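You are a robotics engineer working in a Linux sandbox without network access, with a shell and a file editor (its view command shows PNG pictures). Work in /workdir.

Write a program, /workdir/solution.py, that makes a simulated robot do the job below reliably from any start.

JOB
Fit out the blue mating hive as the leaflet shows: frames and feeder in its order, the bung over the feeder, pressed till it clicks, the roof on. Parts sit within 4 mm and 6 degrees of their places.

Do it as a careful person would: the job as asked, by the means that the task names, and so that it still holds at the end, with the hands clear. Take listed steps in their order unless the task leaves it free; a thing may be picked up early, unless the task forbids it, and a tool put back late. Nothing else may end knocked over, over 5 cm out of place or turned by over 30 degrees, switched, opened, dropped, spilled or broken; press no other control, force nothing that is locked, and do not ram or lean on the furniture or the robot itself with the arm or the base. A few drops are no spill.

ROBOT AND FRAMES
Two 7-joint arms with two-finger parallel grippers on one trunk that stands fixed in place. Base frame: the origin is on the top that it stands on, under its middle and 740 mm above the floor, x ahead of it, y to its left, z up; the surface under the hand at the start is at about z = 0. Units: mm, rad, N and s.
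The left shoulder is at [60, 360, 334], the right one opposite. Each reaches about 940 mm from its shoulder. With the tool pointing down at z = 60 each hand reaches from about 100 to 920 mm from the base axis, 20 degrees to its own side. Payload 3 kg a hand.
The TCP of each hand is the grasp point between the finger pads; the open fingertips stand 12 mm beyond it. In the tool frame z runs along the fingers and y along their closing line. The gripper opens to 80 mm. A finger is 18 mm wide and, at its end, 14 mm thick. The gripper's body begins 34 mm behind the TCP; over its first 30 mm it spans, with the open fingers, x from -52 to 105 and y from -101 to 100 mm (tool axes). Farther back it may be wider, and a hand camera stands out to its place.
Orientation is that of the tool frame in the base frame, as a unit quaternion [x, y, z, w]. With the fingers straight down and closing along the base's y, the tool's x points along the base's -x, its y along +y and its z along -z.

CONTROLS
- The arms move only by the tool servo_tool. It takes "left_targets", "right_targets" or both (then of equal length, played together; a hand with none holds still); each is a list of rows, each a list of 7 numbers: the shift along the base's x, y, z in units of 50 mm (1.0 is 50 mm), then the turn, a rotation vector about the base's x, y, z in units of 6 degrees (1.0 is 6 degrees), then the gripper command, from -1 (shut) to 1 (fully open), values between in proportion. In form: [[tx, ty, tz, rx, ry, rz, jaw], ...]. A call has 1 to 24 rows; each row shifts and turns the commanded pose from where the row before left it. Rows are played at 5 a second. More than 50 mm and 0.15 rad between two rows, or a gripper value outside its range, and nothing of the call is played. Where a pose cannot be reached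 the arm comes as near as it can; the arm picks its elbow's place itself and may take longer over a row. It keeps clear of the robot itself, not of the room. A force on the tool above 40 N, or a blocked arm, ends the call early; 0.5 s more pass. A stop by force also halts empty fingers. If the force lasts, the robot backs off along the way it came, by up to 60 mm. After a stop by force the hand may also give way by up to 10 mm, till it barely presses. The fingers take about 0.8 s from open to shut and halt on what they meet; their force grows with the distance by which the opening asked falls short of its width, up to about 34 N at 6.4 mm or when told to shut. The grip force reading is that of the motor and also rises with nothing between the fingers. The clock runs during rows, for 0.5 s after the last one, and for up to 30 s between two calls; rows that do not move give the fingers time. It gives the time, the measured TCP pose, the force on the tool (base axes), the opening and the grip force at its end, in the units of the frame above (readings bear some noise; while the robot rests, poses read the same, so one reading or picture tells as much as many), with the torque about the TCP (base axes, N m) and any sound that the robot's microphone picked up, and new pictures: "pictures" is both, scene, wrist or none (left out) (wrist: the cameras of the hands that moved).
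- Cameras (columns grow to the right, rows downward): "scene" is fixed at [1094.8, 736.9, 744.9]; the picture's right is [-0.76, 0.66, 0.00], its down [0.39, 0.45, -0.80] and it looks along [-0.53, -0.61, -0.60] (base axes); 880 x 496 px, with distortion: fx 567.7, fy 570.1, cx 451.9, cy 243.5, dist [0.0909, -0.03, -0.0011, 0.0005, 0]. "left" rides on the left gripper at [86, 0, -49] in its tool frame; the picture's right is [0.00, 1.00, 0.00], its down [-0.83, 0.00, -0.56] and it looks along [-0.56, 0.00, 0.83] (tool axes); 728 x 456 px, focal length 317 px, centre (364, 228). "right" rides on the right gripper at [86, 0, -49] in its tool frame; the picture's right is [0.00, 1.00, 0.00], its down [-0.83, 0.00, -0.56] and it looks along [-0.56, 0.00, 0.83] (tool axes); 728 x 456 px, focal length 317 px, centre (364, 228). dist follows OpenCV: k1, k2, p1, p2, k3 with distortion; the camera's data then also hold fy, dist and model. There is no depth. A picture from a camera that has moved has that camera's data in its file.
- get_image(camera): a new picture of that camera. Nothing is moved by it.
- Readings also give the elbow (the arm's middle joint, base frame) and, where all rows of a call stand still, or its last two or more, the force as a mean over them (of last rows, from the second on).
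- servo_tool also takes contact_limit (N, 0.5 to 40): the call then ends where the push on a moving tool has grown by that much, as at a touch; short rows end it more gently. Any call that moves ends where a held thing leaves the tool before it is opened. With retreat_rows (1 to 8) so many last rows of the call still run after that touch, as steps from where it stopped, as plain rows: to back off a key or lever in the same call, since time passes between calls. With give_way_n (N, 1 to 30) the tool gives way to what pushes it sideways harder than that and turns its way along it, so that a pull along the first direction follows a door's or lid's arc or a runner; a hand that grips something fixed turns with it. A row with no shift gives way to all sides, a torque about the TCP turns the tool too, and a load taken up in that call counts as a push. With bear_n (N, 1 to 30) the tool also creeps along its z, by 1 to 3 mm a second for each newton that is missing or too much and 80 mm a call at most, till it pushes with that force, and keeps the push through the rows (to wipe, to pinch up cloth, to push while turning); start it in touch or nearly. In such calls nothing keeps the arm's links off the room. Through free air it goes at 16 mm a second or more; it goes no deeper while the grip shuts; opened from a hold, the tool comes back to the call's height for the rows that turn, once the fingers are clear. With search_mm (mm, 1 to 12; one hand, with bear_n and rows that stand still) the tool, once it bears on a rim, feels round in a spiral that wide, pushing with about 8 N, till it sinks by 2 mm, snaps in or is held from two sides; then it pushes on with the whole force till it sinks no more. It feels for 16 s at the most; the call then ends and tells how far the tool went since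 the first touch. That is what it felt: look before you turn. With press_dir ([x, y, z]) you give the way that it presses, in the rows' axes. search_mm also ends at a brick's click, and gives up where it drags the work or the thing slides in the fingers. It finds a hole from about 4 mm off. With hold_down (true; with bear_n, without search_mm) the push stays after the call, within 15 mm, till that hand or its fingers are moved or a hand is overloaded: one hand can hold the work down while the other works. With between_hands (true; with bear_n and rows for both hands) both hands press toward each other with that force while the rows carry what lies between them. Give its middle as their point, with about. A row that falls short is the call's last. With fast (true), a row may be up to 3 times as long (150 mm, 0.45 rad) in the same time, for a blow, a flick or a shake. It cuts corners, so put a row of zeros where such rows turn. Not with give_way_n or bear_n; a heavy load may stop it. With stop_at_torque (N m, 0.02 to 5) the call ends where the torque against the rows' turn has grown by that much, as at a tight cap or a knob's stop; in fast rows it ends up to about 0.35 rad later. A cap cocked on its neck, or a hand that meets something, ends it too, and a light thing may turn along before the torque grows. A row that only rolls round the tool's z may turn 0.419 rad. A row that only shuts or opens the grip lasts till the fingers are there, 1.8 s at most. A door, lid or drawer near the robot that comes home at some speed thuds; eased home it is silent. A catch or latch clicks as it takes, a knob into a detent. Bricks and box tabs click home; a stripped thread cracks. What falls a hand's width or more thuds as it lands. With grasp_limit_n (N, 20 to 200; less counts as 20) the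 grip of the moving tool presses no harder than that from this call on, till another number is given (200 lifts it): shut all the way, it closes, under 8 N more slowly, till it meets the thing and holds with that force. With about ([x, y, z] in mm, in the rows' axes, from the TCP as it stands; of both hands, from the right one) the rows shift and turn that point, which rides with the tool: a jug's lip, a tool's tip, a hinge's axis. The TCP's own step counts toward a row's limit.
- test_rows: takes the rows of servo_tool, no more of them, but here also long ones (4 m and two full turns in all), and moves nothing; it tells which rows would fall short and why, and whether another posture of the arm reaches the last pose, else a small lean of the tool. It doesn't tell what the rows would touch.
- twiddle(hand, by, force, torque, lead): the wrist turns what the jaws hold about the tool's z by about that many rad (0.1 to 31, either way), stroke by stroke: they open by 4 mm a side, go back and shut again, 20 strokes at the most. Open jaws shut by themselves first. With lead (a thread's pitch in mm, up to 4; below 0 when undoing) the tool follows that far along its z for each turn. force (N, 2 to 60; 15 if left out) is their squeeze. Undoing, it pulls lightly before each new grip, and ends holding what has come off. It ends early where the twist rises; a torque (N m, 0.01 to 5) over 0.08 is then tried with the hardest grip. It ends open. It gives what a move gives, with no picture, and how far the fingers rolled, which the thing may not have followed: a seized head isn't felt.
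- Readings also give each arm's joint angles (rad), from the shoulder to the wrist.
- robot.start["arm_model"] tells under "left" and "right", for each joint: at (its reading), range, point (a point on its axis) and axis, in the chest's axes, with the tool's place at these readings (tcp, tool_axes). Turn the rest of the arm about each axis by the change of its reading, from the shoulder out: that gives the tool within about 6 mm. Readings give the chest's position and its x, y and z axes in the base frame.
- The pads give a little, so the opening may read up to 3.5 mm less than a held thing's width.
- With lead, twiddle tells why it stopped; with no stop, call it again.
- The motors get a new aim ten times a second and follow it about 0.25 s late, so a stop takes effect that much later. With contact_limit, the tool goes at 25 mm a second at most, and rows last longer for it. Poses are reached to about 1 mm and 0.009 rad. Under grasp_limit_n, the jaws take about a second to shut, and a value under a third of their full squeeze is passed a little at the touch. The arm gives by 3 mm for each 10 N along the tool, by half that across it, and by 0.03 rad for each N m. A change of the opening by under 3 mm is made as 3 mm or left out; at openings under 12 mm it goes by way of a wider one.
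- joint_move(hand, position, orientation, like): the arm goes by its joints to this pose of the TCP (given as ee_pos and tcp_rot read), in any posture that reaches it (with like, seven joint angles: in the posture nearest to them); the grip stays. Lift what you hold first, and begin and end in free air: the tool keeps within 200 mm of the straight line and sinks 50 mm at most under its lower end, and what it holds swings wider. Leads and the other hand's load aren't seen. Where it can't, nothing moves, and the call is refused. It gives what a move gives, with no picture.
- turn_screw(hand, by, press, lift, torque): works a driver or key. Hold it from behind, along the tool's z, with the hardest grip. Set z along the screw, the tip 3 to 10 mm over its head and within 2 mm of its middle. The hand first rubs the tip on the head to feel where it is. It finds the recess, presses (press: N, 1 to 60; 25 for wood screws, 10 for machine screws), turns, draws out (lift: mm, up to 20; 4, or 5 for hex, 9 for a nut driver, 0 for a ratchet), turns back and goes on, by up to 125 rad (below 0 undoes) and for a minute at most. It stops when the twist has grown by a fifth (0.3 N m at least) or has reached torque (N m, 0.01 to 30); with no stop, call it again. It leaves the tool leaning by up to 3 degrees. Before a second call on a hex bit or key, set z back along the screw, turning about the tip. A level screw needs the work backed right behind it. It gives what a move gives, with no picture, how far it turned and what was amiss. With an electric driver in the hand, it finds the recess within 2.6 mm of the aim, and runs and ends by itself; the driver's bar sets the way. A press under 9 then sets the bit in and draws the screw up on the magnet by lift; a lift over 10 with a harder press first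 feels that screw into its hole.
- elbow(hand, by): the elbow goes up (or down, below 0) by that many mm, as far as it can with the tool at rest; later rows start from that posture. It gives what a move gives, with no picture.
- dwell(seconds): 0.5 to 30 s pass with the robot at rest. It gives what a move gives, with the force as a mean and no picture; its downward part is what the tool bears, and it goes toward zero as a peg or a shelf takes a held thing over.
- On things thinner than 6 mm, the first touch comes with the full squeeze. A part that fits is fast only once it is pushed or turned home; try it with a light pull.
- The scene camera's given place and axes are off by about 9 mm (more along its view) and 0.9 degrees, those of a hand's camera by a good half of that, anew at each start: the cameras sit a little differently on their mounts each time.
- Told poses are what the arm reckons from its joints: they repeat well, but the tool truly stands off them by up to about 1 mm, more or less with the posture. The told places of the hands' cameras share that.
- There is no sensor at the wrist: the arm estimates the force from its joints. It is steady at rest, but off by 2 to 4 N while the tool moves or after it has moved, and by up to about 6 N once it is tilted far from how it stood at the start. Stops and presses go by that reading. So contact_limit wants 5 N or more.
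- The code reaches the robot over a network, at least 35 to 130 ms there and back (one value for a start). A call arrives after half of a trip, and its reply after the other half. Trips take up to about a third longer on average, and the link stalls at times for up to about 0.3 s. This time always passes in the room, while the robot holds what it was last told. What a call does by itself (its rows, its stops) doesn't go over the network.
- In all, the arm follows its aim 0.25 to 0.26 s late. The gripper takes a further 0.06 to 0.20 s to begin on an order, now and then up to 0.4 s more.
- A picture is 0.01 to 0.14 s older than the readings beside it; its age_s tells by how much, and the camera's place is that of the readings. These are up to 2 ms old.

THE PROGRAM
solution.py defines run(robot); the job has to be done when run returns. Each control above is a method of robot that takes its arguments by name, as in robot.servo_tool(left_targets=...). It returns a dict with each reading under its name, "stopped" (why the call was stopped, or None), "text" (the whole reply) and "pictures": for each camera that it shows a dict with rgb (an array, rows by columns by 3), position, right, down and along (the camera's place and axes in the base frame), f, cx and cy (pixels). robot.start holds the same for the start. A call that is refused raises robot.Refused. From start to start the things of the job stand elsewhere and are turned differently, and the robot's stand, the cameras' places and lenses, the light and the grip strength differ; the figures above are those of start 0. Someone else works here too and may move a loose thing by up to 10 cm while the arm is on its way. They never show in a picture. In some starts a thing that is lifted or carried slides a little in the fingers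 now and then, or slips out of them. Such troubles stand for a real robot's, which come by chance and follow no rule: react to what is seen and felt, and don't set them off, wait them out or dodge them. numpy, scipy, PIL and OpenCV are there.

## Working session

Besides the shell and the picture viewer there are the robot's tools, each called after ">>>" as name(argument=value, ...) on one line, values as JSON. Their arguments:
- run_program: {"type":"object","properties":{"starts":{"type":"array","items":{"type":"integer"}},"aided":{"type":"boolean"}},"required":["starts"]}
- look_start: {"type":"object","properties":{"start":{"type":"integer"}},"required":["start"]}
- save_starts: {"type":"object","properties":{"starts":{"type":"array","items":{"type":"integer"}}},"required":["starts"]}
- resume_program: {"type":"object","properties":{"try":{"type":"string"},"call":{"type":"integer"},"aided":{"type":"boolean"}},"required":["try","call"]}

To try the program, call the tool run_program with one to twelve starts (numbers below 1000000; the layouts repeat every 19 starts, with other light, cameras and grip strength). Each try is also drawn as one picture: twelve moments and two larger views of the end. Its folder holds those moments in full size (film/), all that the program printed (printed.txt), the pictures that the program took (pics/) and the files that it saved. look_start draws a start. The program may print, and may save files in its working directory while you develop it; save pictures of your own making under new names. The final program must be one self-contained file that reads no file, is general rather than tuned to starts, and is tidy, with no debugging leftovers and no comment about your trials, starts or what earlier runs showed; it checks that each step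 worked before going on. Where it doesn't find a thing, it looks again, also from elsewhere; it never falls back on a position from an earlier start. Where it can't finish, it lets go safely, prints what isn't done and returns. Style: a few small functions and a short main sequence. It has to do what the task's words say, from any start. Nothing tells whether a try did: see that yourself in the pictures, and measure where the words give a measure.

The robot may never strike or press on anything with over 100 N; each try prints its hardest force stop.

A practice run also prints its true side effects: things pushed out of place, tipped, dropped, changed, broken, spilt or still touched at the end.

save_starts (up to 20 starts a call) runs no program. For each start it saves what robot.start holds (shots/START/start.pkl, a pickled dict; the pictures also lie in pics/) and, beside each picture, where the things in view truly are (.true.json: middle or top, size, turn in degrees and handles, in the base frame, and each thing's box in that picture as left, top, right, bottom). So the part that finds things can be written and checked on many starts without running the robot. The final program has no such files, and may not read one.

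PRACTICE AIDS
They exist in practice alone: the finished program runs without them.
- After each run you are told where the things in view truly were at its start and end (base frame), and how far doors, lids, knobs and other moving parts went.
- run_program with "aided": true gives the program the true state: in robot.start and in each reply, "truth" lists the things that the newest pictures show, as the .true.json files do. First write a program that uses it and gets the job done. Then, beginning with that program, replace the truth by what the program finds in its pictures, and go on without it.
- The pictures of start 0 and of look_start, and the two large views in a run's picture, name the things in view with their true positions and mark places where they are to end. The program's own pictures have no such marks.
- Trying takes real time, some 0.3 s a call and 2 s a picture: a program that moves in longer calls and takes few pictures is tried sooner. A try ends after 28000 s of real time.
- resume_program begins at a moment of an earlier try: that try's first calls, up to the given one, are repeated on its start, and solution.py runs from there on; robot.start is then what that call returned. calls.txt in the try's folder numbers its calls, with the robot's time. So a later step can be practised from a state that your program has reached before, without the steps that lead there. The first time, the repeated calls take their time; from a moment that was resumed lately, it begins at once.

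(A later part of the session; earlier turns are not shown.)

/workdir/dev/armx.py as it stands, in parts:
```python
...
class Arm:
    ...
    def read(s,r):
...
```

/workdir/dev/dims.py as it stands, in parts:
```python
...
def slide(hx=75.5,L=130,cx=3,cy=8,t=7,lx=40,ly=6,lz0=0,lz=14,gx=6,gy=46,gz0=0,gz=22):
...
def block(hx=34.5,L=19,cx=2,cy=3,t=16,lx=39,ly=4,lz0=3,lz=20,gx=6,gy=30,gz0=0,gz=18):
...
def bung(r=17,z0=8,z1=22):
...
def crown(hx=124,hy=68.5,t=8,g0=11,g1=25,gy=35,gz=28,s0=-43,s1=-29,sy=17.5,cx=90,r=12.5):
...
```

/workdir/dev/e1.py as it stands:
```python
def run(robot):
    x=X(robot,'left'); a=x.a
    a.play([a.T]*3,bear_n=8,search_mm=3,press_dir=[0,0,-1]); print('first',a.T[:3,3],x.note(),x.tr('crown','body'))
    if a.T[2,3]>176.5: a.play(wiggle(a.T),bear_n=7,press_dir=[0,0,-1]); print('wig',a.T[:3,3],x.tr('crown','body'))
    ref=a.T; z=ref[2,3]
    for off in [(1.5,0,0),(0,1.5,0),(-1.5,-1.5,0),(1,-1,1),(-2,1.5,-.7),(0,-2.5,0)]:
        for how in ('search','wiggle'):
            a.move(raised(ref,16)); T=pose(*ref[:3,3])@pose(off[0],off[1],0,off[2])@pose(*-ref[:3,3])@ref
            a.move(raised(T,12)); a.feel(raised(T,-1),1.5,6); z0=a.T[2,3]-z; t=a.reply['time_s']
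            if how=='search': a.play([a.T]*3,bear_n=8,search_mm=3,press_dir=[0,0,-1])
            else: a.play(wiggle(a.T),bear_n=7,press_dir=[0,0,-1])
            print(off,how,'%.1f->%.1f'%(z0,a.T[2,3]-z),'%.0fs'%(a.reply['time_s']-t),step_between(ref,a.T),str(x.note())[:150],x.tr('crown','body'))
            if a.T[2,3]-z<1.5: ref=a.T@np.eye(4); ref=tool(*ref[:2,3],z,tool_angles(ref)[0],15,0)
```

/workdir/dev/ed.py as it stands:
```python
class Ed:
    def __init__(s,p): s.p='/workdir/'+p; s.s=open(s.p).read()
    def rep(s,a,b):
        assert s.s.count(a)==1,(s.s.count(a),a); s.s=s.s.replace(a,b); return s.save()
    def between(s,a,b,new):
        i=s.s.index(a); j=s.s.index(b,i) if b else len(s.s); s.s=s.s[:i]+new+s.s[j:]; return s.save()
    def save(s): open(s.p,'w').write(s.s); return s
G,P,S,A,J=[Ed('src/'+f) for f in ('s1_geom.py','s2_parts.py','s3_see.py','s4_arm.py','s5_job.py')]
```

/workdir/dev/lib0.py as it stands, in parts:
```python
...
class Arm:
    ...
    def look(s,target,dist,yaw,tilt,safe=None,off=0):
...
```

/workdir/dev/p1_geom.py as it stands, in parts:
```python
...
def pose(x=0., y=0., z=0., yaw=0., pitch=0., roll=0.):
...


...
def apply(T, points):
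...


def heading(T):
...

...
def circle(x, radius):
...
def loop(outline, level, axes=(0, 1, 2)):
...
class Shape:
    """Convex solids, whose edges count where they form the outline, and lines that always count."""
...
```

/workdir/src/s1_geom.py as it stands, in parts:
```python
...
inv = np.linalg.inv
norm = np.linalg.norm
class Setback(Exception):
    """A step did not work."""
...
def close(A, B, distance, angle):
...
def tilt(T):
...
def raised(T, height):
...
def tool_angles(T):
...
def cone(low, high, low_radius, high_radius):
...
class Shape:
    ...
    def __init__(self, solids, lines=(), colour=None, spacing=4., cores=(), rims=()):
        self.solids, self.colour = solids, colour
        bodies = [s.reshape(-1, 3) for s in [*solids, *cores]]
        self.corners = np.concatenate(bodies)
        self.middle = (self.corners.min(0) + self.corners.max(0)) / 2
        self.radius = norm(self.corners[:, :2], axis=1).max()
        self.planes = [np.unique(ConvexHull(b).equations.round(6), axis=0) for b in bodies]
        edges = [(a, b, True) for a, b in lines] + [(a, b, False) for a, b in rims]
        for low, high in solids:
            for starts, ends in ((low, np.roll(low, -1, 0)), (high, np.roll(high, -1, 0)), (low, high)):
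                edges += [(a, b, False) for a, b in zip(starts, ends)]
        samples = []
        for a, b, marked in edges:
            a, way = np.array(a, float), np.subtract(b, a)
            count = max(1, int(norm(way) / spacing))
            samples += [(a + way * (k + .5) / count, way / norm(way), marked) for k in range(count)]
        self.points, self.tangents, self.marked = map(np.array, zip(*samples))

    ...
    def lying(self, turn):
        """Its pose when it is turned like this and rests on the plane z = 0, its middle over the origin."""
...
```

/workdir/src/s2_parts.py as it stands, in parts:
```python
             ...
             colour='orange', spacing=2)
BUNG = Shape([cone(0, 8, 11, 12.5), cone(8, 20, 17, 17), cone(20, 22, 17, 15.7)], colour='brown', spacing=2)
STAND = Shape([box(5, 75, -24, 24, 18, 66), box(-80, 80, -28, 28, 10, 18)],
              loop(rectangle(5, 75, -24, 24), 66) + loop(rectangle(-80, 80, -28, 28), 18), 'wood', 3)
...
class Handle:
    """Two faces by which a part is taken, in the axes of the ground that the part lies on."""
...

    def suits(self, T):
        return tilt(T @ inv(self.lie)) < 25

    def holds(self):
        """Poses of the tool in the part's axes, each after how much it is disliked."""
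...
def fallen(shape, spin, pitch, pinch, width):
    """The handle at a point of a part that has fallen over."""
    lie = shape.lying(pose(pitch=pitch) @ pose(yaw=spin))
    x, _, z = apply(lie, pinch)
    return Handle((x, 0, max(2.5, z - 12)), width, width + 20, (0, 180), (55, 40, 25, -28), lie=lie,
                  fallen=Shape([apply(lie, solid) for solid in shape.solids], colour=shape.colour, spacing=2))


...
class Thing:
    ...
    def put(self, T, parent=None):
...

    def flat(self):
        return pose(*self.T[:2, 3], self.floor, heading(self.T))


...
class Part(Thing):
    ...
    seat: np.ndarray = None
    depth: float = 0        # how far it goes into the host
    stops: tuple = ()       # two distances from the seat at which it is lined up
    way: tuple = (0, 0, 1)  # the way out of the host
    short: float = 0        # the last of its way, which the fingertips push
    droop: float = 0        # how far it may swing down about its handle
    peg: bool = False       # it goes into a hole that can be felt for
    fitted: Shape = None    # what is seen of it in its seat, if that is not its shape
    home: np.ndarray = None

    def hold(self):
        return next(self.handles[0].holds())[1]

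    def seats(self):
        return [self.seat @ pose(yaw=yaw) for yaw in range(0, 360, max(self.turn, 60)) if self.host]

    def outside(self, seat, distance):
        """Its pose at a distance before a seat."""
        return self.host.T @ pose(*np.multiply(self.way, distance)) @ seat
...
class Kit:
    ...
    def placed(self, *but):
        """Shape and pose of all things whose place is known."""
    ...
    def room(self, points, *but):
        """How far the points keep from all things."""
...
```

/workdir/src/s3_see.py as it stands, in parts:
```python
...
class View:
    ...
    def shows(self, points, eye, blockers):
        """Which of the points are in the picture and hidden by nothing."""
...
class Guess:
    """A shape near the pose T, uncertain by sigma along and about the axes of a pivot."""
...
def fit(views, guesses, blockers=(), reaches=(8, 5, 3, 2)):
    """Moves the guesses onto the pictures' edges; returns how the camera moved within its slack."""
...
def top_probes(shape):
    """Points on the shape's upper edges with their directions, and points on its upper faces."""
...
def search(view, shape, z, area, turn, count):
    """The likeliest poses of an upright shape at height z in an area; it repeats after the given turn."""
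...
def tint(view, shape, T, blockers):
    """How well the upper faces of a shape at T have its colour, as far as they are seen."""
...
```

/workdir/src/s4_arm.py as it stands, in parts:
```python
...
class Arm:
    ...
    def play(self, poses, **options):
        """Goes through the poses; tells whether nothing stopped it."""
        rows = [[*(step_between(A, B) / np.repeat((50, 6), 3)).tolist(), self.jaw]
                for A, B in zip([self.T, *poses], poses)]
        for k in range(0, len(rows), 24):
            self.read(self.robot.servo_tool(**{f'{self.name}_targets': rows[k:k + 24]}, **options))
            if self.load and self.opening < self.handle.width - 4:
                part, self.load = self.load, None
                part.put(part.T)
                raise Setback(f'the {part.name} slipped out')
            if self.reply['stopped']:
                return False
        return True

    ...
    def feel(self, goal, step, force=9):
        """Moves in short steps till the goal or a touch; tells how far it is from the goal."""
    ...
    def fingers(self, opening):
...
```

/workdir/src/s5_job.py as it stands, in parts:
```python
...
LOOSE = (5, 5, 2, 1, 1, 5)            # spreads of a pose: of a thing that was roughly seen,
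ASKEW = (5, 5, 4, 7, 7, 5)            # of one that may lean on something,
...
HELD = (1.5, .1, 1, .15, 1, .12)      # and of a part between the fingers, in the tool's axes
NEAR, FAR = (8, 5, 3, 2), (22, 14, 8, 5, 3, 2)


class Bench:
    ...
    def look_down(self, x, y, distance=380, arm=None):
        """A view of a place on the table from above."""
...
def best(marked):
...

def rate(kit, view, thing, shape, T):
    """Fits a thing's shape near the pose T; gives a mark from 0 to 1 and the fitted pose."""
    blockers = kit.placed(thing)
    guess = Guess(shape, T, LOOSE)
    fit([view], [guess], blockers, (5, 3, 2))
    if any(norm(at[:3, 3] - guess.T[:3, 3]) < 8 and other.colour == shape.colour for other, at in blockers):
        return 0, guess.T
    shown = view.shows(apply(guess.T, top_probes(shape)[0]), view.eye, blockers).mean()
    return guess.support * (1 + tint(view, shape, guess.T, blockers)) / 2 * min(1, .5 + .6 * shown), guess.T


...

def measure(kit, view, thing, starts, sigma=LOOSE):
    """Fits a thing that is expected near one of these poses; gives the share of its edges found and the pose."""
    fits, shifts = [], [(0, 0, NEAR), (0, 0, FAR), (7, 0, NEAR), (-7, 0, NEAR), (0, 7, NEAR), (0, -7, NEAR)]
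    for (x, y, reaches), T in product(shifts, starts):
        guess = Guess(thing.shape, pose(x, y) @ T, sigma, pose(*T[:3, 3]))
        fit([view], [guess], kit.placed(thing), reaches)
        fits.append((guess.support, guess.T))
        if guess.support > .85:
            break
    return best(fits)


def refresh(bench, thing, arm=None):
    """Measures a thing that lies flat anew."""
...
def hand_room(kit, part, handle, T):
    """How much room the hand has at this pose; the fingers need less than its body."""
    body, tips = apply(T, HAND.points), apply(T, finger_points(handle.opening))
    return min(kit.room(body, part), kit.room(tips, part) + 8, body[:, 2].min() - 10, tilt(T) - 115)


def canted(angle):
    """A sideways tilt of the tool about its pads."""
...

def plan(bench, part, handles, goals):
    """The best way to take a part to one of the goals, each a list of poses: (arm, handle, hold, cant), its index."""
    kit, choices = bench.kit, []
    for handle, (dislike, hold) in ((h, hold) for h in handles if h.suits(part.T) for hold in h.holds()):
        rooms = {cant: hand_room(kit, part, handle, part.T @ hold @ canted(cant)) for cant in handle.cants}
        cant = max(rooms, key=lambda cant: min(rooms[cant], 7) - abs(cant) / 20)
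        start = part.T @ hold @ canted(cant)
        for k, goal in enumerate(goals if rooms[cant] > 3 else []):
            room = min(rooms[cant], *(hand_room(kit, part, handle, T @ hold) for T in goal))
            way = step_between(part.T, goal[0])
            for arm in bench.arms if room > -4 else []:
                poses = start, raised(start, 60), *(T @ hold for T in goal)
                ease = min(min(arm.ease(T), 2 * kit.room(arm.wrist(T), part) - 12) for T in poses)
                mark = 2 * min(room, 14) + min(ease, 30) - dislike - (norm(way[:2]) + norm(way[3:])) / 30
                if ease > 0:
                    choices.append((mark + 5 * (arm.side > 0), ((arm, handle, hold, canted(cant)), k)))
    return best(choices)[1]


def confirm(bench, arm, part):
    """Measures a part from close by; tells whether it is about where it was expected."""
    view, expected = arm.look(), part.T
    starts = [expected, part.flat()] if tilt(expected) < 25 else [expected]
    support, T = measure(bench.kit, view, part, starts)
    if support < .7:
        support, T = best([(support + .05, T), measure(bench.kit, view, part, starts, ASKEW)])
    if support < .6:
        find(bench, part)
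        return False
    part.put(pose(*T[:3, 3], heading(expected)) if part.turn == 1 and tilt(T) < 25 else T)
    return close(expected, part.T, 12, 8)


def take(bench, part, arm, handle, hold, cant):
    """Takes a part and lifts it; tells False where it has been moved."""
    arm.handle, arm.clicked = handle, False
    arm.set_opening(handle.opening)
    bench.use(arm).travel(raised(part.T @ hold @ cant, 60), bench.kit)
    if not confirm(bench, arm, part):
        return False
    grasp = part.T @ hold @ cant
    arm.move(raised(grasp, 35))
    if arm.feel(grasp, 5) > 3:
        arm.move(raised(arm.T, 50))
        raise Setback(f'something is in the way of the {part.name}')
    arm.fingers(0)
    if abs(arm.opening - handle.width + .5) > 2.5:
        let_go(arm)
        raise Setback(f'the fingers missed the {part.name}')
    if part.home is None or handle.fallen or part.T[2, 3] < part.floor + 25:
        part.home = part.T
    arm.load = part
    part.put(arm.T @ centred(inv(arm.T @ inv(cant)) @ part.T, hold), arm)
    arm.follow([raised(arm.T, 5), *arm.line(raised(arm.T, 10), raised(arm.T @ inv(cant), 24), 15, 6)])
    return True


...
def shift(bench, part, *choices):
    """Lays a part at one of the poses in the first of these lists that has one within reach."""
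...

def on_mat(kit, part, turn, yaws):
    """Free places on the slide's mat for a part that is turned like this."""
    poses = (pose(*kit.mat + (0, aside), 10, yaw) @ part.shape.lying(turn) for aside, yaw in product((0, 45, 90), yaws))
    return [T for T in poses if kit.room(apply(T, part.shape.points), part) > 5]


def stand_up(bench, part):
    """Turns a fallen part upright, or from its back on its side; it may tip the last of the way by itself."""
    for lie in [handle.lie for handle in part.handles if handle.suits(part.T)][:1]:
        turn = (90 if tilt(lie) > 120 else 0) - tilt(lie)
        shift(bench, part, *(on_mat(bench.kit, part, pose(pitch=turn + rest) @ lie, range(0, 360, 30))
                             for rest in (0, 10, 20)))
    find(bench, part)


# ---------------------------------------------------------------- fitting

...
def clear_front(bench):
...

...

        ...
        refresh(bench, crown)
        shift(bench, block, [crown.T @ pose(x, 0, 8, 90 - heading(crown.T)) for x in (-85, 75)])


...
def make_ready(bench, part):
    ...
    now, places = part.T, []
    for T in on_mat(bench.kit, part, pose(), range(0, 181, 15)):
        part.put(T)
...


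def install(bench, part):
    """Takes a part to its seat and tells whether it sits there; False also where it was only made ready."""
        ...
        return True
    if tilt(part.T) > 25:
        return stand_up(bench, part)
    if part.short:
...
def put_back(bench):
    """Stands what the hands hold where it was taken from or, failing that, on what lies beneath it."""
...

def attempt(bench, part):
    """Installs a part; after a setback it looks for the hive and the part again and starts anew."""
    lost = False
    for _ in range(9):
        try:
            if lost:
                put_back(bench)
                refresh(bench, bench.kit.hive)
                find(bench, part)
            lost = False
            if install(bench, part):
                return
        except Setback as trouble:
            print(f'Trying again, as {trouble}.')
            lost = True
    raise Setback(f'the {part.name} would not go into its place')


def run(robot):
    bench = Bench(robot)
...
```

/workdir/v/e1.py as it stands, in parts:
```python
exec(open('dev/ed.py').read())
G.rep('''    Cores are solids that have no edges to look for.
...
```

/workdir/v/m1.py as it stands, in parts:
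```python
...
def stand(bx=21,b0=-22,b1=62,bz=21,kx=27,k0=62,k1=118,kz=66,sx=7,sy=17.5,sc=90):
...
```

View /workdir/runs/017_start69/film.png

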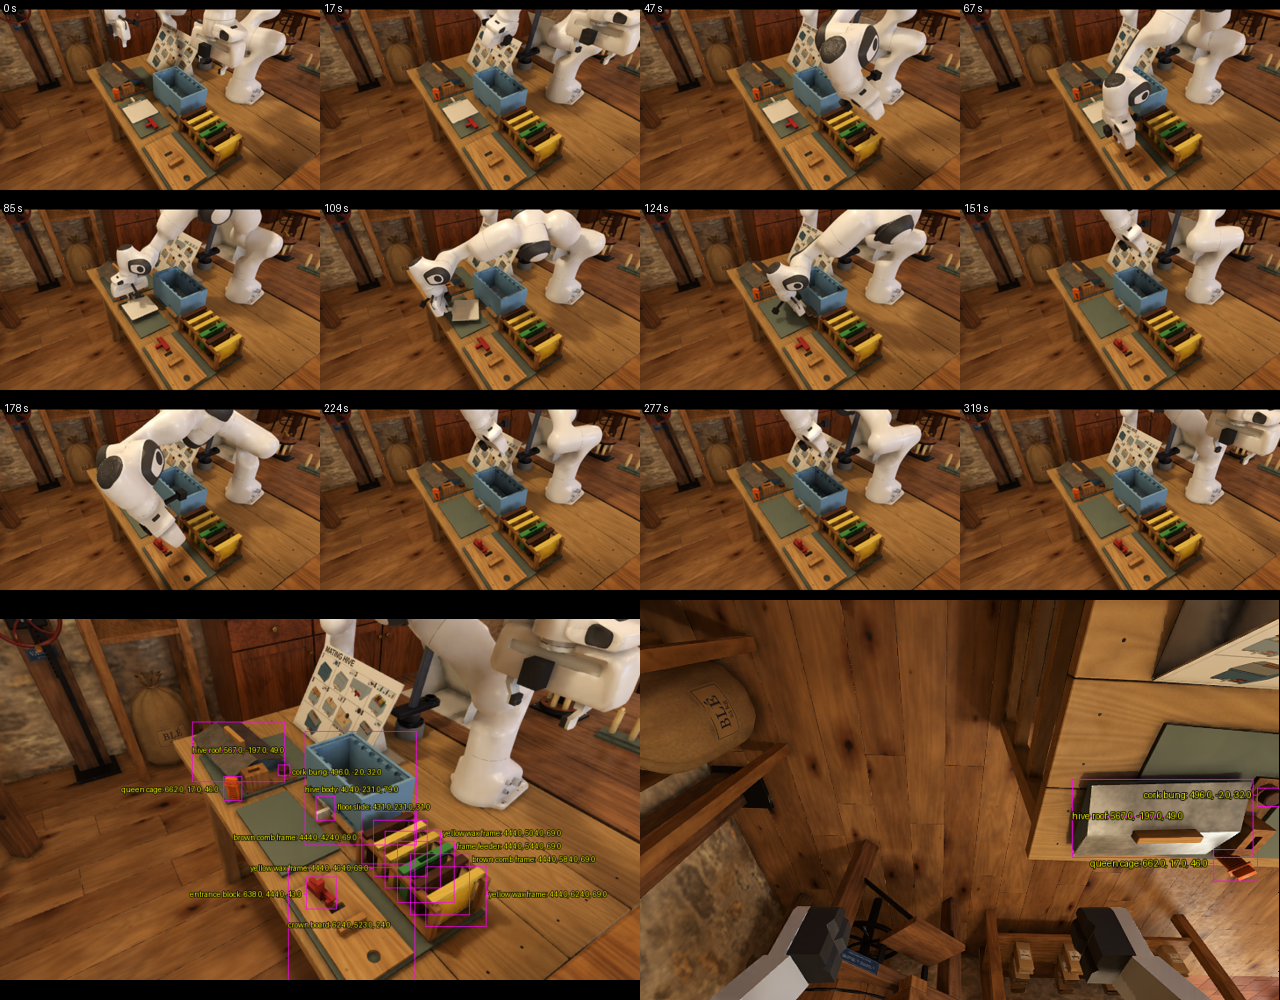

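```bash
cd /workdir && cat v/t58.py; cat dev/mocks.sh; sed -n 80,200p dev/dv.py; sed -n 1,200p dev/mock.py; grep -c "survey>find>look_down>travel\|survey>survey>find>look_down>travel" runs/017*/trace.txt runs/015*/trace.txt | tr '\n' ' '
```

```text
# after each drop: finds and truth
exec(open('dev/dv.py').read())
import re
W={1:'entrance',9:'cage',10:'bung'}
for run in sys.argv[1].split(','):
    t=open(glob.glob(f'runs/{run}/trace.txt')[0]).read(); L=readlog(run)
    for i in map(int,sys.argv[2].split(',')):
        if f'=== {i} ' not in t: continue
        sec=t.split(f'=== {i} ')[1].split('===')[0]; n=0; k=0; print('==',run,W[i])
        for l in sec.splitlines():
            m=re.match(r'#(\d+) ',l)
            if m: n=int(m[1])
            if 'DROP' in l: print(l)
            if re.search(r'put (find|confirm) (?!hive)',l):
                tr=[(t['centre'],t['yaw'],t['tilt']) for t in L[n][2].get('truth') or [] if W[i] in t['name']]
                q=re.search(r'put (\w+) [a-z ]*\[([^\]]*)\] mark (.*)',l); T=pose(*map(float,q[2].split())); sh={1:BLOCK,9:CAGE,10:BUNG}[i]
                k+=1
                if k<=int(sys.argv[3]): print(f'  #{n} {q[1]} {q[3]} mid',apply(T,sh.middle).round(),'tilt %.0f'%tilt(T),'| true',str(tr).replace('.0',''))
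#!/bin/bash
cd /workdir; export OMP_NUM_THREADS=1; a=("$@"); n=$(( (${#a[@]}+1)/2 ))
(timeout 570 python3 dev/mock.py ${a[@]:0:$n} > v/m1.txt 2>&1 &  timeout 570 python3 dev/mock.py ${a[@]:$n} > v/m2.txt 2>&1; wait); cat v/m1.txt v/m2.txt | grep -v -e ' grip ' -e ' seat ' -e ' down ' -e '== start' | cut -c1-130
TURN=dict(hive=180,slide=360,block=360,yellow=180,brown=180,green=180,crown=360,cage=180,bung=1,stand=360,roof=180)
FLOOR=dict(hive=0,slide=10,block=10,yellow=116,brown=116,green=116,crown=10,cage=11,bung=21,stand=0,roof=10)
import zlib
def readlog(run):
    f=open(sorted(glob.glob(f'/workdir/runs/{run}*/log.pkl'),key=len)[0],'rb'); L=[]
    while True:
        try: L.append(pickle.load(f))
        except EOFError: return L
def runviews(run,mounts=None):
    """call number -> View, with .hand and .truth"""
    d=sorted(glob.glob(f'/workdir/runs/{run}*'),key=len)[0]; L=readlog(run); V={}
    if mounts is None:
        S=pickle.load(open(sorted(glob.glob(d+'/state_*.pkl'))[0],'rb')); mounts=dict(zip(('left','right'),[m for m,_ in S['arms']]))
    pics={}
    for f in glob.glob(d+'/pics/*.png'):
        im=np.ascontiguousarray(cv2.imread(f)[...,::-1]); pics[zlib.crc32(im.tobytes())]=im
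    for n,(name,args,r) in enumerate(L):
        if name!='get_image': last=r; continue
        h=args['camera']; p=dict(r['pictures'][h]); p['rgb']=pics[p['rgb']]
        T=pose(*last[h+'_ee_pos']); T[:3,:3]=Rotation.from_quat(last[h+'_tcp_rot']).as_matrix()
        v=V[n]=View(p,T,mounts[h],last[h+'_gripper_width']); v.hand=h; v.truth=r.get('truth')
    return V
def loadkit(f):
    S=pickle.load(open(glob.glob('/workdir/runs/'+f)[0],'rb')); k=Kit()
    while len(k.things)<len(S['things']): k.things.append(Thing('rack',RACK_BAY,0,180))
    for t,(l,p) in zip(k.things,S['things']): t.local,t.parent=l,None if p is None else k.things[p]
    return k
def P6(T): return np.r_[T[:3,3],Rotation.from_matrix(T[:3,:3]).as_euler('ZYX',degrees=True)].round(1)
def show(v,sc=1): return cv2.resize((255*(v.rgb[...,::-1]/255)**.8).astype(np.uint8),None,fx=sc,fy=sc,interpolation=cv2.INTER_CUBIC)
def overviews():
    out=[(st,[v for s,k,v in loadsets() if s==st and k[0]==1]) for st in (5,15,2,10,13,9)]
    for r in sorted(glob.glob('/workdir/runs/*/state_*.pkl')):
        d=r.split('/')[-2]
        if d not in [o[-1] for o in out if len(o)>2]:
            V=runviews(d)
            if 2 in V and 4 in V: out.append((int(d.split('start')[1]),[V[2],V[4]],d))
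    return [o[:2] for o in out]
class Replay:
    class Refused(Exception): pass
    def __init__(s,run):
        d=sorted(glob.glob(f'/workdir/runs/{run}*'),key=len)[0]; s.L=readlog(run); s.n=0; s.pics={}
        for f in glob.glob(d+'/pics/*.png'):
            im=np.ascontiguousarray(cv2.imread(f)[...,::-1]); s.pics[zlib.crc32(im.tobytes())]=im
        s.start=s.L[0][2]
    def __getattr__(s,name):
        def call(**a):
            s.n+=1; nm,args,r=s.L[s.n]
            if nm!=name: raise EOFError(f'replay diverged at {s.n}')
            return {**r,'pictures':{c:{**p,'rgb':s.pics[p['rgb']]} for c,p in r['pictures'].items()}}
        return call
# kinematic mock of the robot, for logic checks only
exec(open('/workdir/dev/dv.py').read())
cv2.setNumThreads(1)
BLUE,WOOD,DARK,WHITE=(110,145,165),(195,135,70),(25,22,20),(235,222,195)
def model(n):
    if n=='hive':
        S=[(b,BLUE) for b in [box(-134,134,-78,-69.3,12,157),box(-134,134,69.3,78,12,157),box(-134,-124.8,-78,78,12,157),box(124.8,134,-78,78,12,157)]]
        S+=[(b,(85,115,130)) for b in [box(-133,133,-77.9,-58,12,138),box(-133,133,58,77.9,12,138),box(-133,-118,-77,77,12,149),box(118,133,-77,77,12,149)]]
        S+=[(box(x+9.5,x+26.5 if x<90 else 120,*sorted((58.1*e,69*e)),130,149),(100,130,150)) for x in range(-126,91,36) for e in (-1,1)]
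        return S+[(box(-130,130,-70,70,12.5,20),(90,80,70)),(box(-76.2,76.2,-78.05,-77,20.2,29.5),DARK),(box(34.6,105.8,-78.05,-77,44,61.6),DARK),(box(28.4,112,-95.5,-78,38,44),WOOD)]
    if n=='slide': return [(b,WHITE) for b in [prism(tongue(75.5,130,3.4,8),0,7.2),box(-40,40,-5,0,0,13),box(-6,6,-46,-5,0,21.5)]]
    if n=='block': return [(b,(180,62,44)) for b in [prism(tongue(35,19,2.6,3),9.5,13),prism(tongue(35,16.6,2.6,1),9.5,16),box(-35,10,0,18.5,0,9.5),box(26,35,0,18.5,0,9.5),box(-38.8,38.8,-4,0,9.5,20),box(-6,6,-28.8,-4,0,17.8)]]
    if n in('yellow','brown','green'):
        c=dict(yellow=(235,195,80),brown=(90,56,38),green=(75,130,60))[n]; t=11.8 if n=='green' else 8
        return [(box(-9,9,-67,67,-10,0),c),(box(-t,t,-53,53,-94,-11.5 if t>8 else -10),tuple(.6*np.array(c)))]+[(box(-5.35,5.35,-19.8,19.8,-5,.05),(5,15,5))]*(t>8)
    if n=='crown':
        ring=[prism([a[:2],b[:2],d[:2],c[:2]],0,8) for (a,b),(c,d) in zip(loop(circle(90,13),0),loop(circle(90,25),0))]
        return [(b,WOOD) for b in ring+[box(*xs,-68.5,68.5,0,8) for xs in ((-124,-43),(-29,76),(104,124))]+[box(-124,124,*ys,0,8) for ys in ((-68.5,-17.5),(17.5,68.5))]]+[(box(11.3,25.8,-34,34,8,28),(170,112,58))]
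    if n=='cage': return [(b,(225,105,35)) for b in [box(-6.5,6.5,-17,17,0,52.5),box(-11,11,-22,22,52.5,55.4),box(-6.2,6.2,-16,16,55.4,72)]]
    if n=='bung': return [(cone(8,20,17,17),(85,52,33)),(cone(20,22,17,15.7),(85,52,33)),(cone(0,8,11,12.5),(150,95,50))]
    if n=='stand': return [(b+[40,0,0],c) for b,c in [(box(-35,35,-24,24,0,66),(180,112,55)),(box(-120,40,-28,28,10,18),(150,95,48)),(box(-135,135,-190,35,0,10),(85,82,62)),(box(-17.5,17.5,-7,7,65,66.05),DARK)]]
    if n=='roof': return [(prism([(-92,22),(92,22),(92,24),(0,57),(-92,24)],-146,146,YZ),(135,118,92)),(box(-60,60,-7.7,7.7,54,78),WOOD),(box(-140,140,-86,86,0,22),BLUE)]
    if n=='rack': return [(box(-142,102,55,71,-116,-10),(160,100,50)),(box(-142,102,-71,-55,-116,-10),(160,100,50))]
    if n=='leaflet': return [(prism([(-96,0),(96,0),(70,265)],-210,210,YZ),WHITE)]
    if n=='mat': return [(box(-140,140,-80,80,0,10),(85,82,62))]
    if n=='finger': return [(box(-9,9,0,14,-3,12),(30,28,26)),(prism([(0,-3),(14,-3),(29,-30),(4,-30)],-11,11,YZ),(170,160,150))]
class Obj:
    def __init__(s,n,T):
        s.n,s.T,s.host=n,T,None; s.solids=[(b.reshape(-1,3),np.unique(ConvexHull(b.reshape(-1,3)).equations.round(6),axis=0),np.array(c,np.float32)) for b,c in model(n)]
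    def depth(s,P):
        L=apply(inv(s.T),P).T; return max(-(p[:,:3]@L+p[:,3:]).max(0).min() for _,p,_ in s.solids)
U,Vv=np.meshgrid((np.arange(728)-363.5)/317,(np.arange(456)-227.5)/317); RAY=np.dstack([U,Vv,np.ones_like(U)]).astype(np.float32)
def render(objs,eye,rng):
    d=RAY@eye[2,:3].astype(np.float32); Z=np.where(d<-1e-3,-eye[2,3]/np.minimum(d,-1e-3),1e5).astype(np.float32); im=np.empty((456,728,3),np.float32); im[:]=(170,122,68)
    for o in objs:
        E=inv(o.T)@eye
        for c,p,col in o.solids:
            q=apply(inv(E),c)
            if (q[:,2]<5).all(): continue
            if (q[:,2]<5).any(): a,b=np.array([0,0]),np.array([728,456])
            else:
                px=q[:,:2]/q[:,2:]*317+(363.5,227.5); a=np.maximum(px.min(0)-1,0).astype(int); b=np.minimum(px.max(0)+2,(728,456)).astype(int)
            if (b<=a).any(): continue
            sl=np.s_[a[1]:b[1],a[0]:b[0]]; R=RAY[sl]; n=(p[:,:3]@E[:3,:3]).astype(np.float32); off=(p[:,:3]@E[:3,3]+p[:,3]).astype(np.float32)
            ent=np.zeros(R.shape[:2],np.float32); lv=np.full(R.shape[:2],1e9,np.float32); face=np.zeros(R.shape[:2],np.int8)
            for k in range(len(p)):
                s=R[0,:,0]*n[k,0]+(R[:,0,1]*n[k,1]+n[k,2]+1e-9)[:,None]; s[s==0]=1e-9; t=-off[k]/s
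                m=(s<0)&(t>ent); ent[m]=t[m]; face[m]=k; lv=np.where(s>0,np.minimum(lv,t),lv)
            m=(ent<lv)&(ent<Z[sl])&(ent>1); N=p[:,:3]@o.T[:3,:3].T; sh=(.68+.32*N@[.25,.35,.9]).astype(np.float32)
            Z[sl][m]=ent[m]; im[sl][m]=col*sh[face[m]][:,None]
    return (cv2.GaussianBlur(im,(0,0),.8)+rng.normal(0,1.5,im.shape).astype(np.float32)).clip(0,255).astype(np.uint8)
HANDLE=dict(hive=((0,68,125),20),slide=((0,-30,12),12),block=((0,-19,10),12),yellow=((0,0,-4),18),brown=((0,0,-4),18),green=((0,0,-4),18),crown=((18.5,0,20),14.5),cage=((0,0,65),12.4),bung=((0,0,16),34),roof=((0,0,68),15.5))
class Mock:
    class Refused(Exception): pass
    def __init__(s,start,hook=None):
        s.rng=np.random.default_rng(start); d=pickle.load(open(f'/workdir/shots/{start%19}/start.pkl','rb')); s.t=0; s.calls=0; s.pics=0; s.hook=hook; s.notes=[]
        s.objs=[Obj(n,T) for n,T in truth(start)]; s.by={o.n:o for o in s.objs}
        s.objs+=[Obj('rack',s.by['green'].T.copy()),Obj('mat',pose(595,s.by['slide'].T[1,3]+90,0,90)),Obj('mat',s.by['crown'].T@pose(-30,10,-10))]; s.objs+=[Obj('leaflet',pose(219,s.by['stand'].T[1,3]-45,0,90))]; s.fing=[Obj('finger',np.eye(4)) for _ in range(2)]
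        s.A={}
        for h,side in (('left',1),('right',-1)):
            s.A[h]=dict(side=side,cmd=tool(*d[h+'_ee_pos']),T=tool(*d[h+'_ee_pos']),w=80.,load=None,yaw=0.,mount=CAMERA@twist(s.rng.normal(0,1,6)*[3,3,8,.35,.35,.35]))
        s.start=s.reply(None); s.start['pictures']={h:s.picture(h,False) for h in s.A}
    def note(s,*a):
        t=' '.join(map(str,a))
        if not s.notes or s.notes[-1]!=t: s.notes.append(t); print('   MOCK t=%.0f'%s.t,t)
    def picture(s,h,draw=True):
        a=s.A[h]; E=a['T']@CAMERA
        for f,turn in zip(s.fing,(0,180)): f.T=a['T']@pose(yaw=turn)@pose(y=a['w']/2)
        s.last=render(s.objs+s.fing,a['T']@a['mount'],s.rng) if draw else None
        return dict(rgb=s.last,position=E[:3,3],right=E[:3,0],down=E[:3,1],along=E[:3,2],f=317.,cx=364.,cy=228.)
    def get_image(s,camera): s.t+=.1; s.pics+=1; return dict(pictures={camera:s.picture(camera)})
    def reply(s,stopped,text=''):
        r=dict(stopped=stopped,text=text,time_s=s.t,heard=text or None)
        for h,a in s.A.items():
            b=np.degrees(np.arctan2(a['T'][1,3]-360*a['side'],a['T'][0,3]-60))
            r.update({h+'_ee_pos':a['T'][:3,3].round(1),h+'_tcp_rot':Rotation.from_matrix(a['T'][:3,:3]).as_quat().round(3),h+'_gripper_width':a['w']-(.5 if a['load'] else 0),h+'_force':[0,0,0],h+'_ft_torque':[0,0,0],h+'_grip_force':0,h+'_joint angles':[0]*6+[a['side']*np.radians(a['yaw']-b)]})
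        return r
    def moveobj(s,o,T):
        D=T@inv(o.T); o.T=T
        for q in s.objs:
            if q.host is o: s.moveobj(q,D@q.T)
    def seats(s,o):
        H,C=s.by['hive'],s.by['crown']
        if o.n in('yellow','brown','green'): return H,[pose(x,0,150,y) for x in range(-90,91,36) for y in (0,180)]
        return dict(slide=(H,[pose(0,-78,21.3)]),block=(H,[pose(70.2,-78,44.8)]),crown=(H,[pose(z=150)]),cage=(C,[pose(-36,0,-44.5,y) for y in (0,180)]),bung=(C,[pose(90)]),roof=(H,[pose(z=146,yaw=y) for y in (0,180)]),hive=(H,[]))[o.n]
    def release(s,o):
        H,S=s.seats(o)
        for seat in S:
            e=untwist(inv(H.T@seat)@o.T)
            if norm(e[:3])<17 and (norm(e[3:])<6 or o.n=='bung'):
                s.note('seat',o.n,seat[0,3],e.round(1)); o.host=H; o.T=H.T@seat@pose(y=min(0,e[1]) if o.n in('slide','block') else 0); return
        z=FLOOR[o.n] if o.n not in('yellow','brown','green','bung','cage') else o.T[2,3]
        if o.n=='block' and s.by['crown'].depth(apply(o.T,[[0,0,0]])*[1,1,0]+[0,0,14])>0: z=18
        s.note('down',o.n,o.T[:3,3].round(0),round(heading(o.T)),'drop %.1f'%(o.T[2,3]-z)); s.moveobj(o,pose(*o.T[:2,3],z,heading(o.T)))
    def servo_tool(s,left_targets=None,right_targets=None,fast=False,contact_limit=None,bear_n=None,search_mm=None,**kw):
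        h='left' if left_targets else 'right'; a=s.A[h]; rows=left_targets or right_targets; s.calls+=1; s.t+=.6; assert len(rows)<=24; json.dumps(rows); stopped=None
        for r in rows:
            r=np.array(r); k=3 if fast else 1; assert norm(r[:3])<=k and norm(r[3:6])*6<=8.59*k and abs(r[6])<=1,r
            T=a['cmd'].copy(); T[:3,3]+=r[:3]*50; T[:3,:3]=twist(np.r_[0,0,0,r[3:6]*6])[:3,:3]@T[:3,:3]; a['cmd']=T
            s.t+=max(.2,norm(r[:3])*2 if contact_limit else 0); old=a['T']
            if norm(r[:6])>1e-6: a['T']=T@twist(s.rng.normal(0,1,6)*[.15,.15,.15,.05,.05,.05])
            a['yaw']+=wrap(tool_angles(T)[0]-a['yaw']); sh=np.array([60,360*a['side'],334]); rel=a['side']*(a['yaw']-np.degrees(np.arctan2(T[1,3]-sh[1],T[0,3]-60)))
            x,y,z=apply(inv(T),sh); span=np.hypot(np.hypot(x,y)-88,z+207)
            if not -209<rel<119: s.note('!!wrist',h,round(rel,-1))
            if not 180<span<715: s.note('!!reach',h,round(span,-1))
            if norm(T[:3,3]-s.A['left' if h=='right' else 'right']['T'][:3,3])<330: s.note('!!arms near')
            if a['load']:
                o=a['load']; s.moveobj(o,a['T']@a['grip']); P=apply(o.T,SH[o.n].points); H,S=s.seats(o)
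                for q in s.objs:
                    if q is not o and q.host is not o and q.depth(P)>2.5 and not any(norm(apply(inv(H.T@seat),o.T[:3,3])[[0,2] if o.n in('slide','block') else [0,1]])<3 for seat in S) and not(q.n=='stand' and o.n=='cage'): s.note('!!load hits',o.n,q.n)
            w=(r[6]+1)*40
            if abs(w-a['w'])>.5 and (w>a['w'] or not a['load']):
                if norm(r[:6])<1e-6: s.t+=.5
                if a['load']: o=a['load']; a['load']=None; s.release(o)
                elif w<a['w']:
                    for o in s.objs:
                        if o.n in HANDLE:
                            c,wd=HANDLE[o.n]; p=apply(inv(a['T'])@o.T,c)
                            if abs(p[0])<15 and abs(p[1])<(a['w']-wd)/2+.1 and -6<p[2]<14 and w<wd:
                                G=inv(a['T'])@o.T; ax=G[:3,1 if o.n in('hive','roof') else 0]; ax=ax*np.sign(ax[1])
                                F=pose(*p)@(twist(np.r_[0,0,0,np.degrees(np.cross(ax,[0,1,0]))]) if o.n!='bung' else np.eye(4))@pose(*-p)
                                a['grip']=pose(y=-p[1])@F@G; a['load']=o; o.host=None; w=wd; s.note('grip',h,o.n,p.round(1),tool_angles(T).round(0)); break
                a['w']=w
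            P=np.vstack([apply(a['T'],np.vstack([HAND.points,finger_points(a['w'])])),Arm.wrist(type('A',(),dict(shoulder=sh)),a['T'])])
            if P[:,2].min()<3: s.note('!!table')
            for q in s.objs:
                if q is not a['load'] and (dq:=q.depth(P))>0:
                    if q.n in('slide','block') and q.host and a['w']<1:
                        while q.depth(P)>0 and apply(inv(q.host.T),q.T[:3,3])[1]<-78: q.T=q.T@pose(y=.2)
                    elif dq>.7: s.note('!!hand hits',q.n)
            if s.hook and (stopped:=s.hook(s,a)): break
        return s.reply(stopped,'a click' if bear_n and bear_n>20 else '')
    def dwell(s,seconds): s.t+=seconds; return s.reply(None)
if __name__=='__main__':
    for st in map(int,sys.argv[1:]):
        print('== start',st); m=Mock(st); t=time.time(); run(m)
        print('END',st,'sim %.0f calls %d pics %d real %.0f'%(m.t,m.calls,m.pics,time.time()-t),'seated',sum(o.host is not None for o in m.objs),'warn',sum('!!' in n for n in m.notes)); cv2.imwrite('/workdir/v/mock.png',m.last[...,::-1])
runs/017_start67/trace.txt:0 runs/017_start68/trace.txt:2 runs/017_start69/trace.txt:2 runs/017_start70/trace.txt:0 runs/017_start71/trace.txt:1 runs/017_start72/trace.txt:4 runs/017_start73/trace.txt:2 runs/017_start74/trace.txt:2 runs/017_start75/trace.txt:4 runs/017_start76/trace.txt:0 runs/017_start77/trace.txt:2 runs/017_start78/trace.txt:0 runs/015_start50/trace.txt:2 runs/015_start51/trace.txt:0 runs/015_start52/trace.txt:1 runs/015_start53/trace.txt:2 runs/015_start54/trace.txt:2 runs/015_start55/trace.txt:2 runs/015_start56/trace.txt:0 runs/015_start57/trace.txt:1 runs/015_start58/trace.txt:0 runs/015_start59/trace.txt:1 runs/015_start60/trace.txt:2 runs/015_start61/trace.txt:1 
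```

```bash
cd /workdir && cat > v/ed6.py <<'E'
exec(open('dev/ed.py').read())
P.rep('''        self.solids, self.colour = solids, colour
''','''        self.solids, self.lines, self.colour = solids, lines, colour
''')
P.rep('''BUNG = Shape([cone(0, 8, 11, 12.5), cone(8, 20, 17, 17), cone(20, 22, 17, 15.7)], colour='brown', spacing=2)''',
'''BUNG = Shape([cone(0, 8, 11, 12.5), cone(8, 20, 17, 17), cone(20, 22, 17, 15.7)], loop(circle(0, 11), 0), 'brown', 2)''')
P.rep('''    def suits(self, T):
        return tilt(T @ inv(self.lie)) < 25

''','')
P.rep('''    return Handle((x, 0, max(2.5, z - 12)), width, width + 20, (0, 180), (55, 40, 25, -28), lie=lie,
                  fallen=Shape([apply(lie, solid) for solid in shape.solids], colour=shape.colour, spacing=2))''',
'''    solids, lines = [[apply(lie, piece) for piece in pieces] for pieces in (shape.solids, shape.lines)]
    return Handle((x, 0, max(2.5, z - 12)), width, width + 20, (0, 180), (55, 40, 25, 0, -25, -40, -55), lie=lie,
                  fallen=Shape(solids, lines, shape.colour, 2))''')
P.rep('''    def flat(self):
''','''    def forms(self):
        """The ways in which it can lie, upright first: the shape that it has then, and its pose in that shape."""
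        return [(self.shape, np.eye(4)), *((handle.fallen, handle.lie) for handle in self.handles if handle.fallen)]

    def form(self, T):
        return min(self.forms(), key=lambda form: tilt(T @ inv(form[1])))

    def upright(self):
        return self.form(self.T)[0] is self.shape

    def flat(self):
''')
P.rep('''    home: np.ndarray = None
''','''    home: np.ndarray = None
    astray: bool = False    # it has to be looked for
''')
A.rep('''                part.put(part.T)
                raise''','''                part.put(part.T)
                part.astray = True
                raise''')
J.between('def rate(','def measure(','''def rate(kit, views, thing, T, sigma=LOOSE, reaches=(5, 3, 2)):
    """Fits a thing near the pose T; gives a mark from 0 to 1 and the fitted pose."""
    (shape, lie), blockers = thing.form(T), kit.placed(thing)
    guess = Guess(shape, T @ inv(lie), sigma)
    fit(views, [guess], blockers, reaches)
    if any(norm(at[:3, 3] - guess.T[:3, 3]) < 8 and other.colour == shape.colour for other, at in blockers):
        return 0, T
    probes = apply(guess.T, top_probes(shape)[0])
    looks = [(1 + tint(view, shape, guess.T, blockers)) / 2
             * min(1, .5 + .6 * view.shows(probes, view.eye, blockers).mean()) for view in views]
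    return guess.support * np.mean(looks), guess.T @ lie


def candidates(kit, view, thing):
    """Poses at which a thing that stands on its mat may be in this view."""
    if thing in kit.frames[:-1]:
        return [kit.frames[-1].T @ pose(40 * k) for k in range(-5, 6)]
    heights = [thing.floor + error for error in ((0, -12, 12) if view.slack[0] > 1 else (0,))]
    found = [T for z in heights for T in search(view, thing.shape, z, view.area, thing.turn, 5)]
    if thing is kit.stand:
        for T in search(view, BUNG, kit.bung.floor, view.area, 1, 3):
            found += search(view, STAND, 0, T[:2, 3:] + (-60, 60), 360, 2)
    if thing in (kit.stand, kit.crown):
        found += [T @ pose(yaw=180) for T in found]
    if thing is kit.bung:
        found.append(kit.stand.T @ pose(-50, 0, thing.floor))
    return found


def spot(kit, views, thing):
    return best(rate(kit, [view], thing, T) for view in views for T in candidates(kit, view, thing))


def look_again(bench, T):
    """A view of a place from one side."""
    x, y, z = T[:3, 3]
    return bench.look_down(x, y + 110 * np.sign(y - 200), 360)


def find(bench, thing, views):
    """Finds a thing in the given views or from other places; a doubtful match gets a closer look."""
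    for views in chain([views], ([bench.look_down(*place)] for place in LOOKOUTS)):
        mark, T = spot(bench.kit, views, thing)
        if .45 < mark < .74:
            again, other = spot(bench.kit, [look_again(bench, T)], thing)
            mark, T = (mark + again) / 2 + .12 if again and close(T, other, 6, 360) else again, other
        if mark > .66:
            return thing.put(T)
    raise Setback(f'the {thing.name} is not to be seen')


def sightings(kit, view, part, place):
    """The best matches for a part that may lie in any way, on the table or on things, about a place."""
    area = np.reshape(place[:2], (2, 1)) + (-200, 200)
    found = [part.T, part.flat(), *(part.outside(seat, 0) for seat in part.seats())]
    found += search(view, part.shape, part.floor, area, part.turn, 4)
    for (shape, lie), ground in product(part.forms(), (5, 60, 158)):
        turn = part.turn if shape is part.shape else 360
        found += [T @ lie for T in search(view, shape, ground - shape.corners[:, 2].min(), area, turn, 3)]
    if part is kit.crown:
        found += [T @ pose(yaw=180) for T in found]
    return sorted((rate(kit, [view], part, T) for T in found), key=lambda match: -match[0])[:5]


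def triangulate(kit, views, part, starts):
    """Fits a part in views from two sides, which tell how high it lies and how it leans."""
    mark, T = best(rate(kit, views, part, T, LOOSE, reaches) for T in starts for reaches in (NEAR, FAR))
    mark += .04
    for _ in range(2):
        middle = pose(*apply(T, part.shape.middle))
        tipped = [middle @ pose(pitch=pitch, roll=roll) @ inv(middle) @ T
                  for pitch, roll in ((0, 0), (18, 0), (-18, 0), (0, 18), (0, -18))]
        mark, T = best([(mark, T), *(rate(kit, views, part, T, ASKEW, (12, *NEAR)) for T in [*tipped, *starts])])
        starts = []
    return mark, T


def track_down(bench, part):
    """Finds a part that was moved or has fallen: where it was last known to be, else all over the table."""
    for place in [part.T[:2, 3], *LOOKOUTS]:
        first = bench.look_down(*place)
        matches = sightings(bench.kit, first, part, place)
        mark, T = matches[0]
        if mark > .4:
            second = look_again(bench, T)
            matches += sightings(bench.kit, second, part, T[:2, 3])
            mark, T = triangulate(bench.kit, [first, second], part, [T for _, T in matches])
        if mark > .62:
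            part.astray = False
            return part.put(T)
    raise Setback(f'the {part.name} is not to be seen')


''')
J.rep('''NEAR, FAR = (8, 5, 3, 2), (22, 14, 8, 5, 3, 2)
''','''NEAR, FAR = (8, 5, 3, 2), (22, 14, 8, 5, 3, 2)
LOOKOUTS = [(x, y, 470) for x in (540, 400) for y in (150, 520, -250)]
''')
J.rep('''    starts = [expected, part.flat()] if tilt(expected) < 25 else [expected]
''','''    starts = [expected, part.flat()] if part.upright() else [expected]
''')
J.rep('''        find(bench, part)
        return False
    part.put(pose(*T[:3, 3], heading(expected)) if part.turn == 1 and tilt(T) < 25 else T)
''','''        track_down(bench, part)
        return False
    part.put(T)
''')
J.rep('''def plan(bench''','''def levelled(T):
    """The tool turned so that it closes along a level line; a part that leans sideways follows the fingers."""
    return T @ canted(tool_angles(T)[2])


def plan(bench''')
J.rep('''    return min(kit.room(body, part), kit.room(tips, part) + 8, body[:, 2].min() - 10, tilt(T) - 115)
''','''    unseen = body[:, 0].min() - 335 if handle.fallen else 30    # a leaning hand keeps off the strip by the trunk
    return min(kit.room(body, part), kit.room(tips, part) + 8, body[:, 2].min() - 10, tilt(T) - 115, unseen)
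''')
J.rep('''    kit, choices = bench.kit, []
    for handle, (dislike, hold) in ((h, hold) for h in handles if h.suits(part.T) for hold in h.holds()):
        rooms = {cant: hand_room(kit, part, handle, part.T @ hold @ canted(cant)) for cant in handle.cants}
        cant = max(rooms, key=lambda cant: min(rooms[cant], 7) - abs(cant) / 20)
        start = part.T @ hold @ canted(cant)
''','''    kit, choices = bench.kit, []
    handles = [handle for handle in handles if (handle.fallen or part.shape) is part.form(part.T)[0]]
    for handle, (dislike, hold) in ((handle, hold) for handle in handles for hold in handle.holds()):
        starts = {cant: levelled(part.T @ hold) @ canted(cant) for cant in handle.cants}
        rooms = {cant: hand_room(kit, part, handle, T) for cant, T in starts.items()}
        cant = max(rooms, key=lambda cant: min(rooms[cant], 7) - abs(cant) / 20)
        start = starts[cant]
''')
J.rep('''raised(part.T @ hold @ cant, 60), bench.kit)''','''raised(levelled(part.T @ hold) @ cant, 60), bench.kit)''')
J.rep('''    grasp = part.T @ hold @ cant
''','''    grasp = levelled(part.T @ hold) @ cant
''')
J.rep('''    if arm.feel(grasp, 5) > 3:
''','''    if arm.feel(grasp, 5) > (9 if handle.tips[2] < 3 else 3):    # low fingertips may land on a mat's edge
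''')
J.rep('''raised(arm.T @ inv(cant), 24), 15, 6)])''','''raised(levelled(arm.T), 24), 15, 6)])''')
J.between('def on_mat(','# ---------------------------------------------------------------- fitting','''def free_places(kit, part, turn, yaws):
    """Poses for a part that is turned like this: on the slide's mat or, while that is taken, on the crown board."""
    spots = [(*kit.mat + (0, aside), 10) for aside in (0, 45, 90)]
    if part is not kit.slide and kit.slide.parent is None:
        spots = apply(kit.crown.T, [(-85, 0, 8), (75, 0, 8)])
    poses = (pose(*spot, yaw) @ part.shape.lying(turn) for spot, yaw in product(spots, yaws))
    return [T for T in poses if kit.room(apply(raised(T, 8), part.shape.points), part) > 5]


def stand_up(bench, part):
    """Turns a fallen part upright, or from its back on its side. Where room is short, it is only brought out."""
    lie = part.form(part.T)[1]
    turned = pose(pitch=(90 if tilt(lie) > 120 else 0) - tilt(lie)) @ lie
    shift(bench, part, free_places(bench.kit, part, turned, range(0, 360, 30)),
          free_places(bench.kit, part, lie, (90, 270)))
    track_down(bench, part)


''')
J.rep('''        shift(bench, block, [crown.T @ pose(x, 0, 8, 90 - heading(crown.T)) for x in (-85, 75)])
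''','''        shift(bench, block, free_places(kit, block, block.form(block.T)[1], [90]))
''')
J.rep("on_mat(bench.kit, part, pose(), range(0, 181, 15))","free_places(bench.kit, part, pose(), range(0, 181, 15))")
J.rep('''    if tilt(part.T) > 25:
        return stand_up''','''    if not part.upright():
        return stand_up''')
J.between('def attempt(','def run(','''def attempt(bench, part):
    """Installs a part; after a setback it looks for the hive and the part again and starts anew."""
    kit = bench.kit
    for _ in range(9):
        try:
            if part.astray:
                put_back(bench)
                refresh(bench, kit.hive)
                for stray in filter(lambda other: other.astray, kit.parts[::-1]):
                    track_down(bench, stray)
            if install(bench, part):
                return
        except Setback as trouble:
            print(f'Trying again, as {trouble}.')
            part.astray = True
    raise Setback(f'the {part.name} would not go into its place')


''')
E
python3 v/ed6.py && grep -n "find(\|suits\|on_mat" src/*.py
```

```text
Traceback (most recent call last):
  File "/workdir/v/ed6.py", line 2, in <module>
    P.rep('''        self.solids, self.colour = solids, colour
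    ~~~~~^^^^^^^^^^^^^^^^^^^^^^^^^^^^^^^^^^^^^^^^^^^^^^^^^^^^^
  File "<string>", line 4, in rep
AssertionError: (0, '        self.solids, self.colour = solids, colour\n')
```

```bash
cd /workdir && python3 - <<'E'
s=open('v/ed6.py').read()
s=s.replace("P.rep('''        self.solids, self.colour","G.rep('''        self.solids, self.colour")
s=s.replace('''    part.put(T)
\'\'\')
J.rep(\'\'\'def plan(bench''','''    part.put(T @ pose(yaw=heading(inv(T) @ expected)) if part.turn == 1 else T)
\'\'\')
J.rep(\'\'\'def plan(bench''')
s=s.replace('''    turned = pose(pitch=(90 if tilt(lie) > 120 else 0) - tilt(lie)) @ lie
    shift(bench, part, free_places(bench.kit, part, turned, range(0, 360, 30)),
          free_places(bench.kit, part, lie, (90, 270)))
''','''    turn = (90 if tilt(lie) > 120 else 0) - tilt(lie)
    turned = (free_places(bench.kit, part, pose(pitch=turn + rest) @ lie, range(0, 360, 30)) for rest in (0, 15))
    shift(bench, part, *turned, free_places(bench.kit, part, lie, (90, 270)))
''').replace("(55, 40, 25, 0, -25, -40, -55)","(62, 48, 35, 0, -28, -45)")
open('v/ed6.py','w').write(s)
E
python3 v/ed6.py && grep -n "find(\|suits\|on_mat" src/*.py
```

```text
src/s3_see.py:14:    """0 to 1 for each pixel: how well it suits the named colour."""
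src/s3_see.py:80:    suits = likeness(profile, shape.colour)
src/s3_see.py:81:    border = np.where(outline[:, None], suits[:, 1:-11] * (1 - suits[:, 11:-1]), 0)
src/s3_see.py:166:    """Maps of a level plane: how well each cell suits an edge in 12 directions, and the colour."""
src/s5_job.py:83:def find(bench, thing, views):
src/s5_job.py:156:        find(bench, thing, [view])
src/s5_job.py:195:    find(bench, kit.hive, views)
src/s5_job.py:200:            find(bench, thing, views)
```

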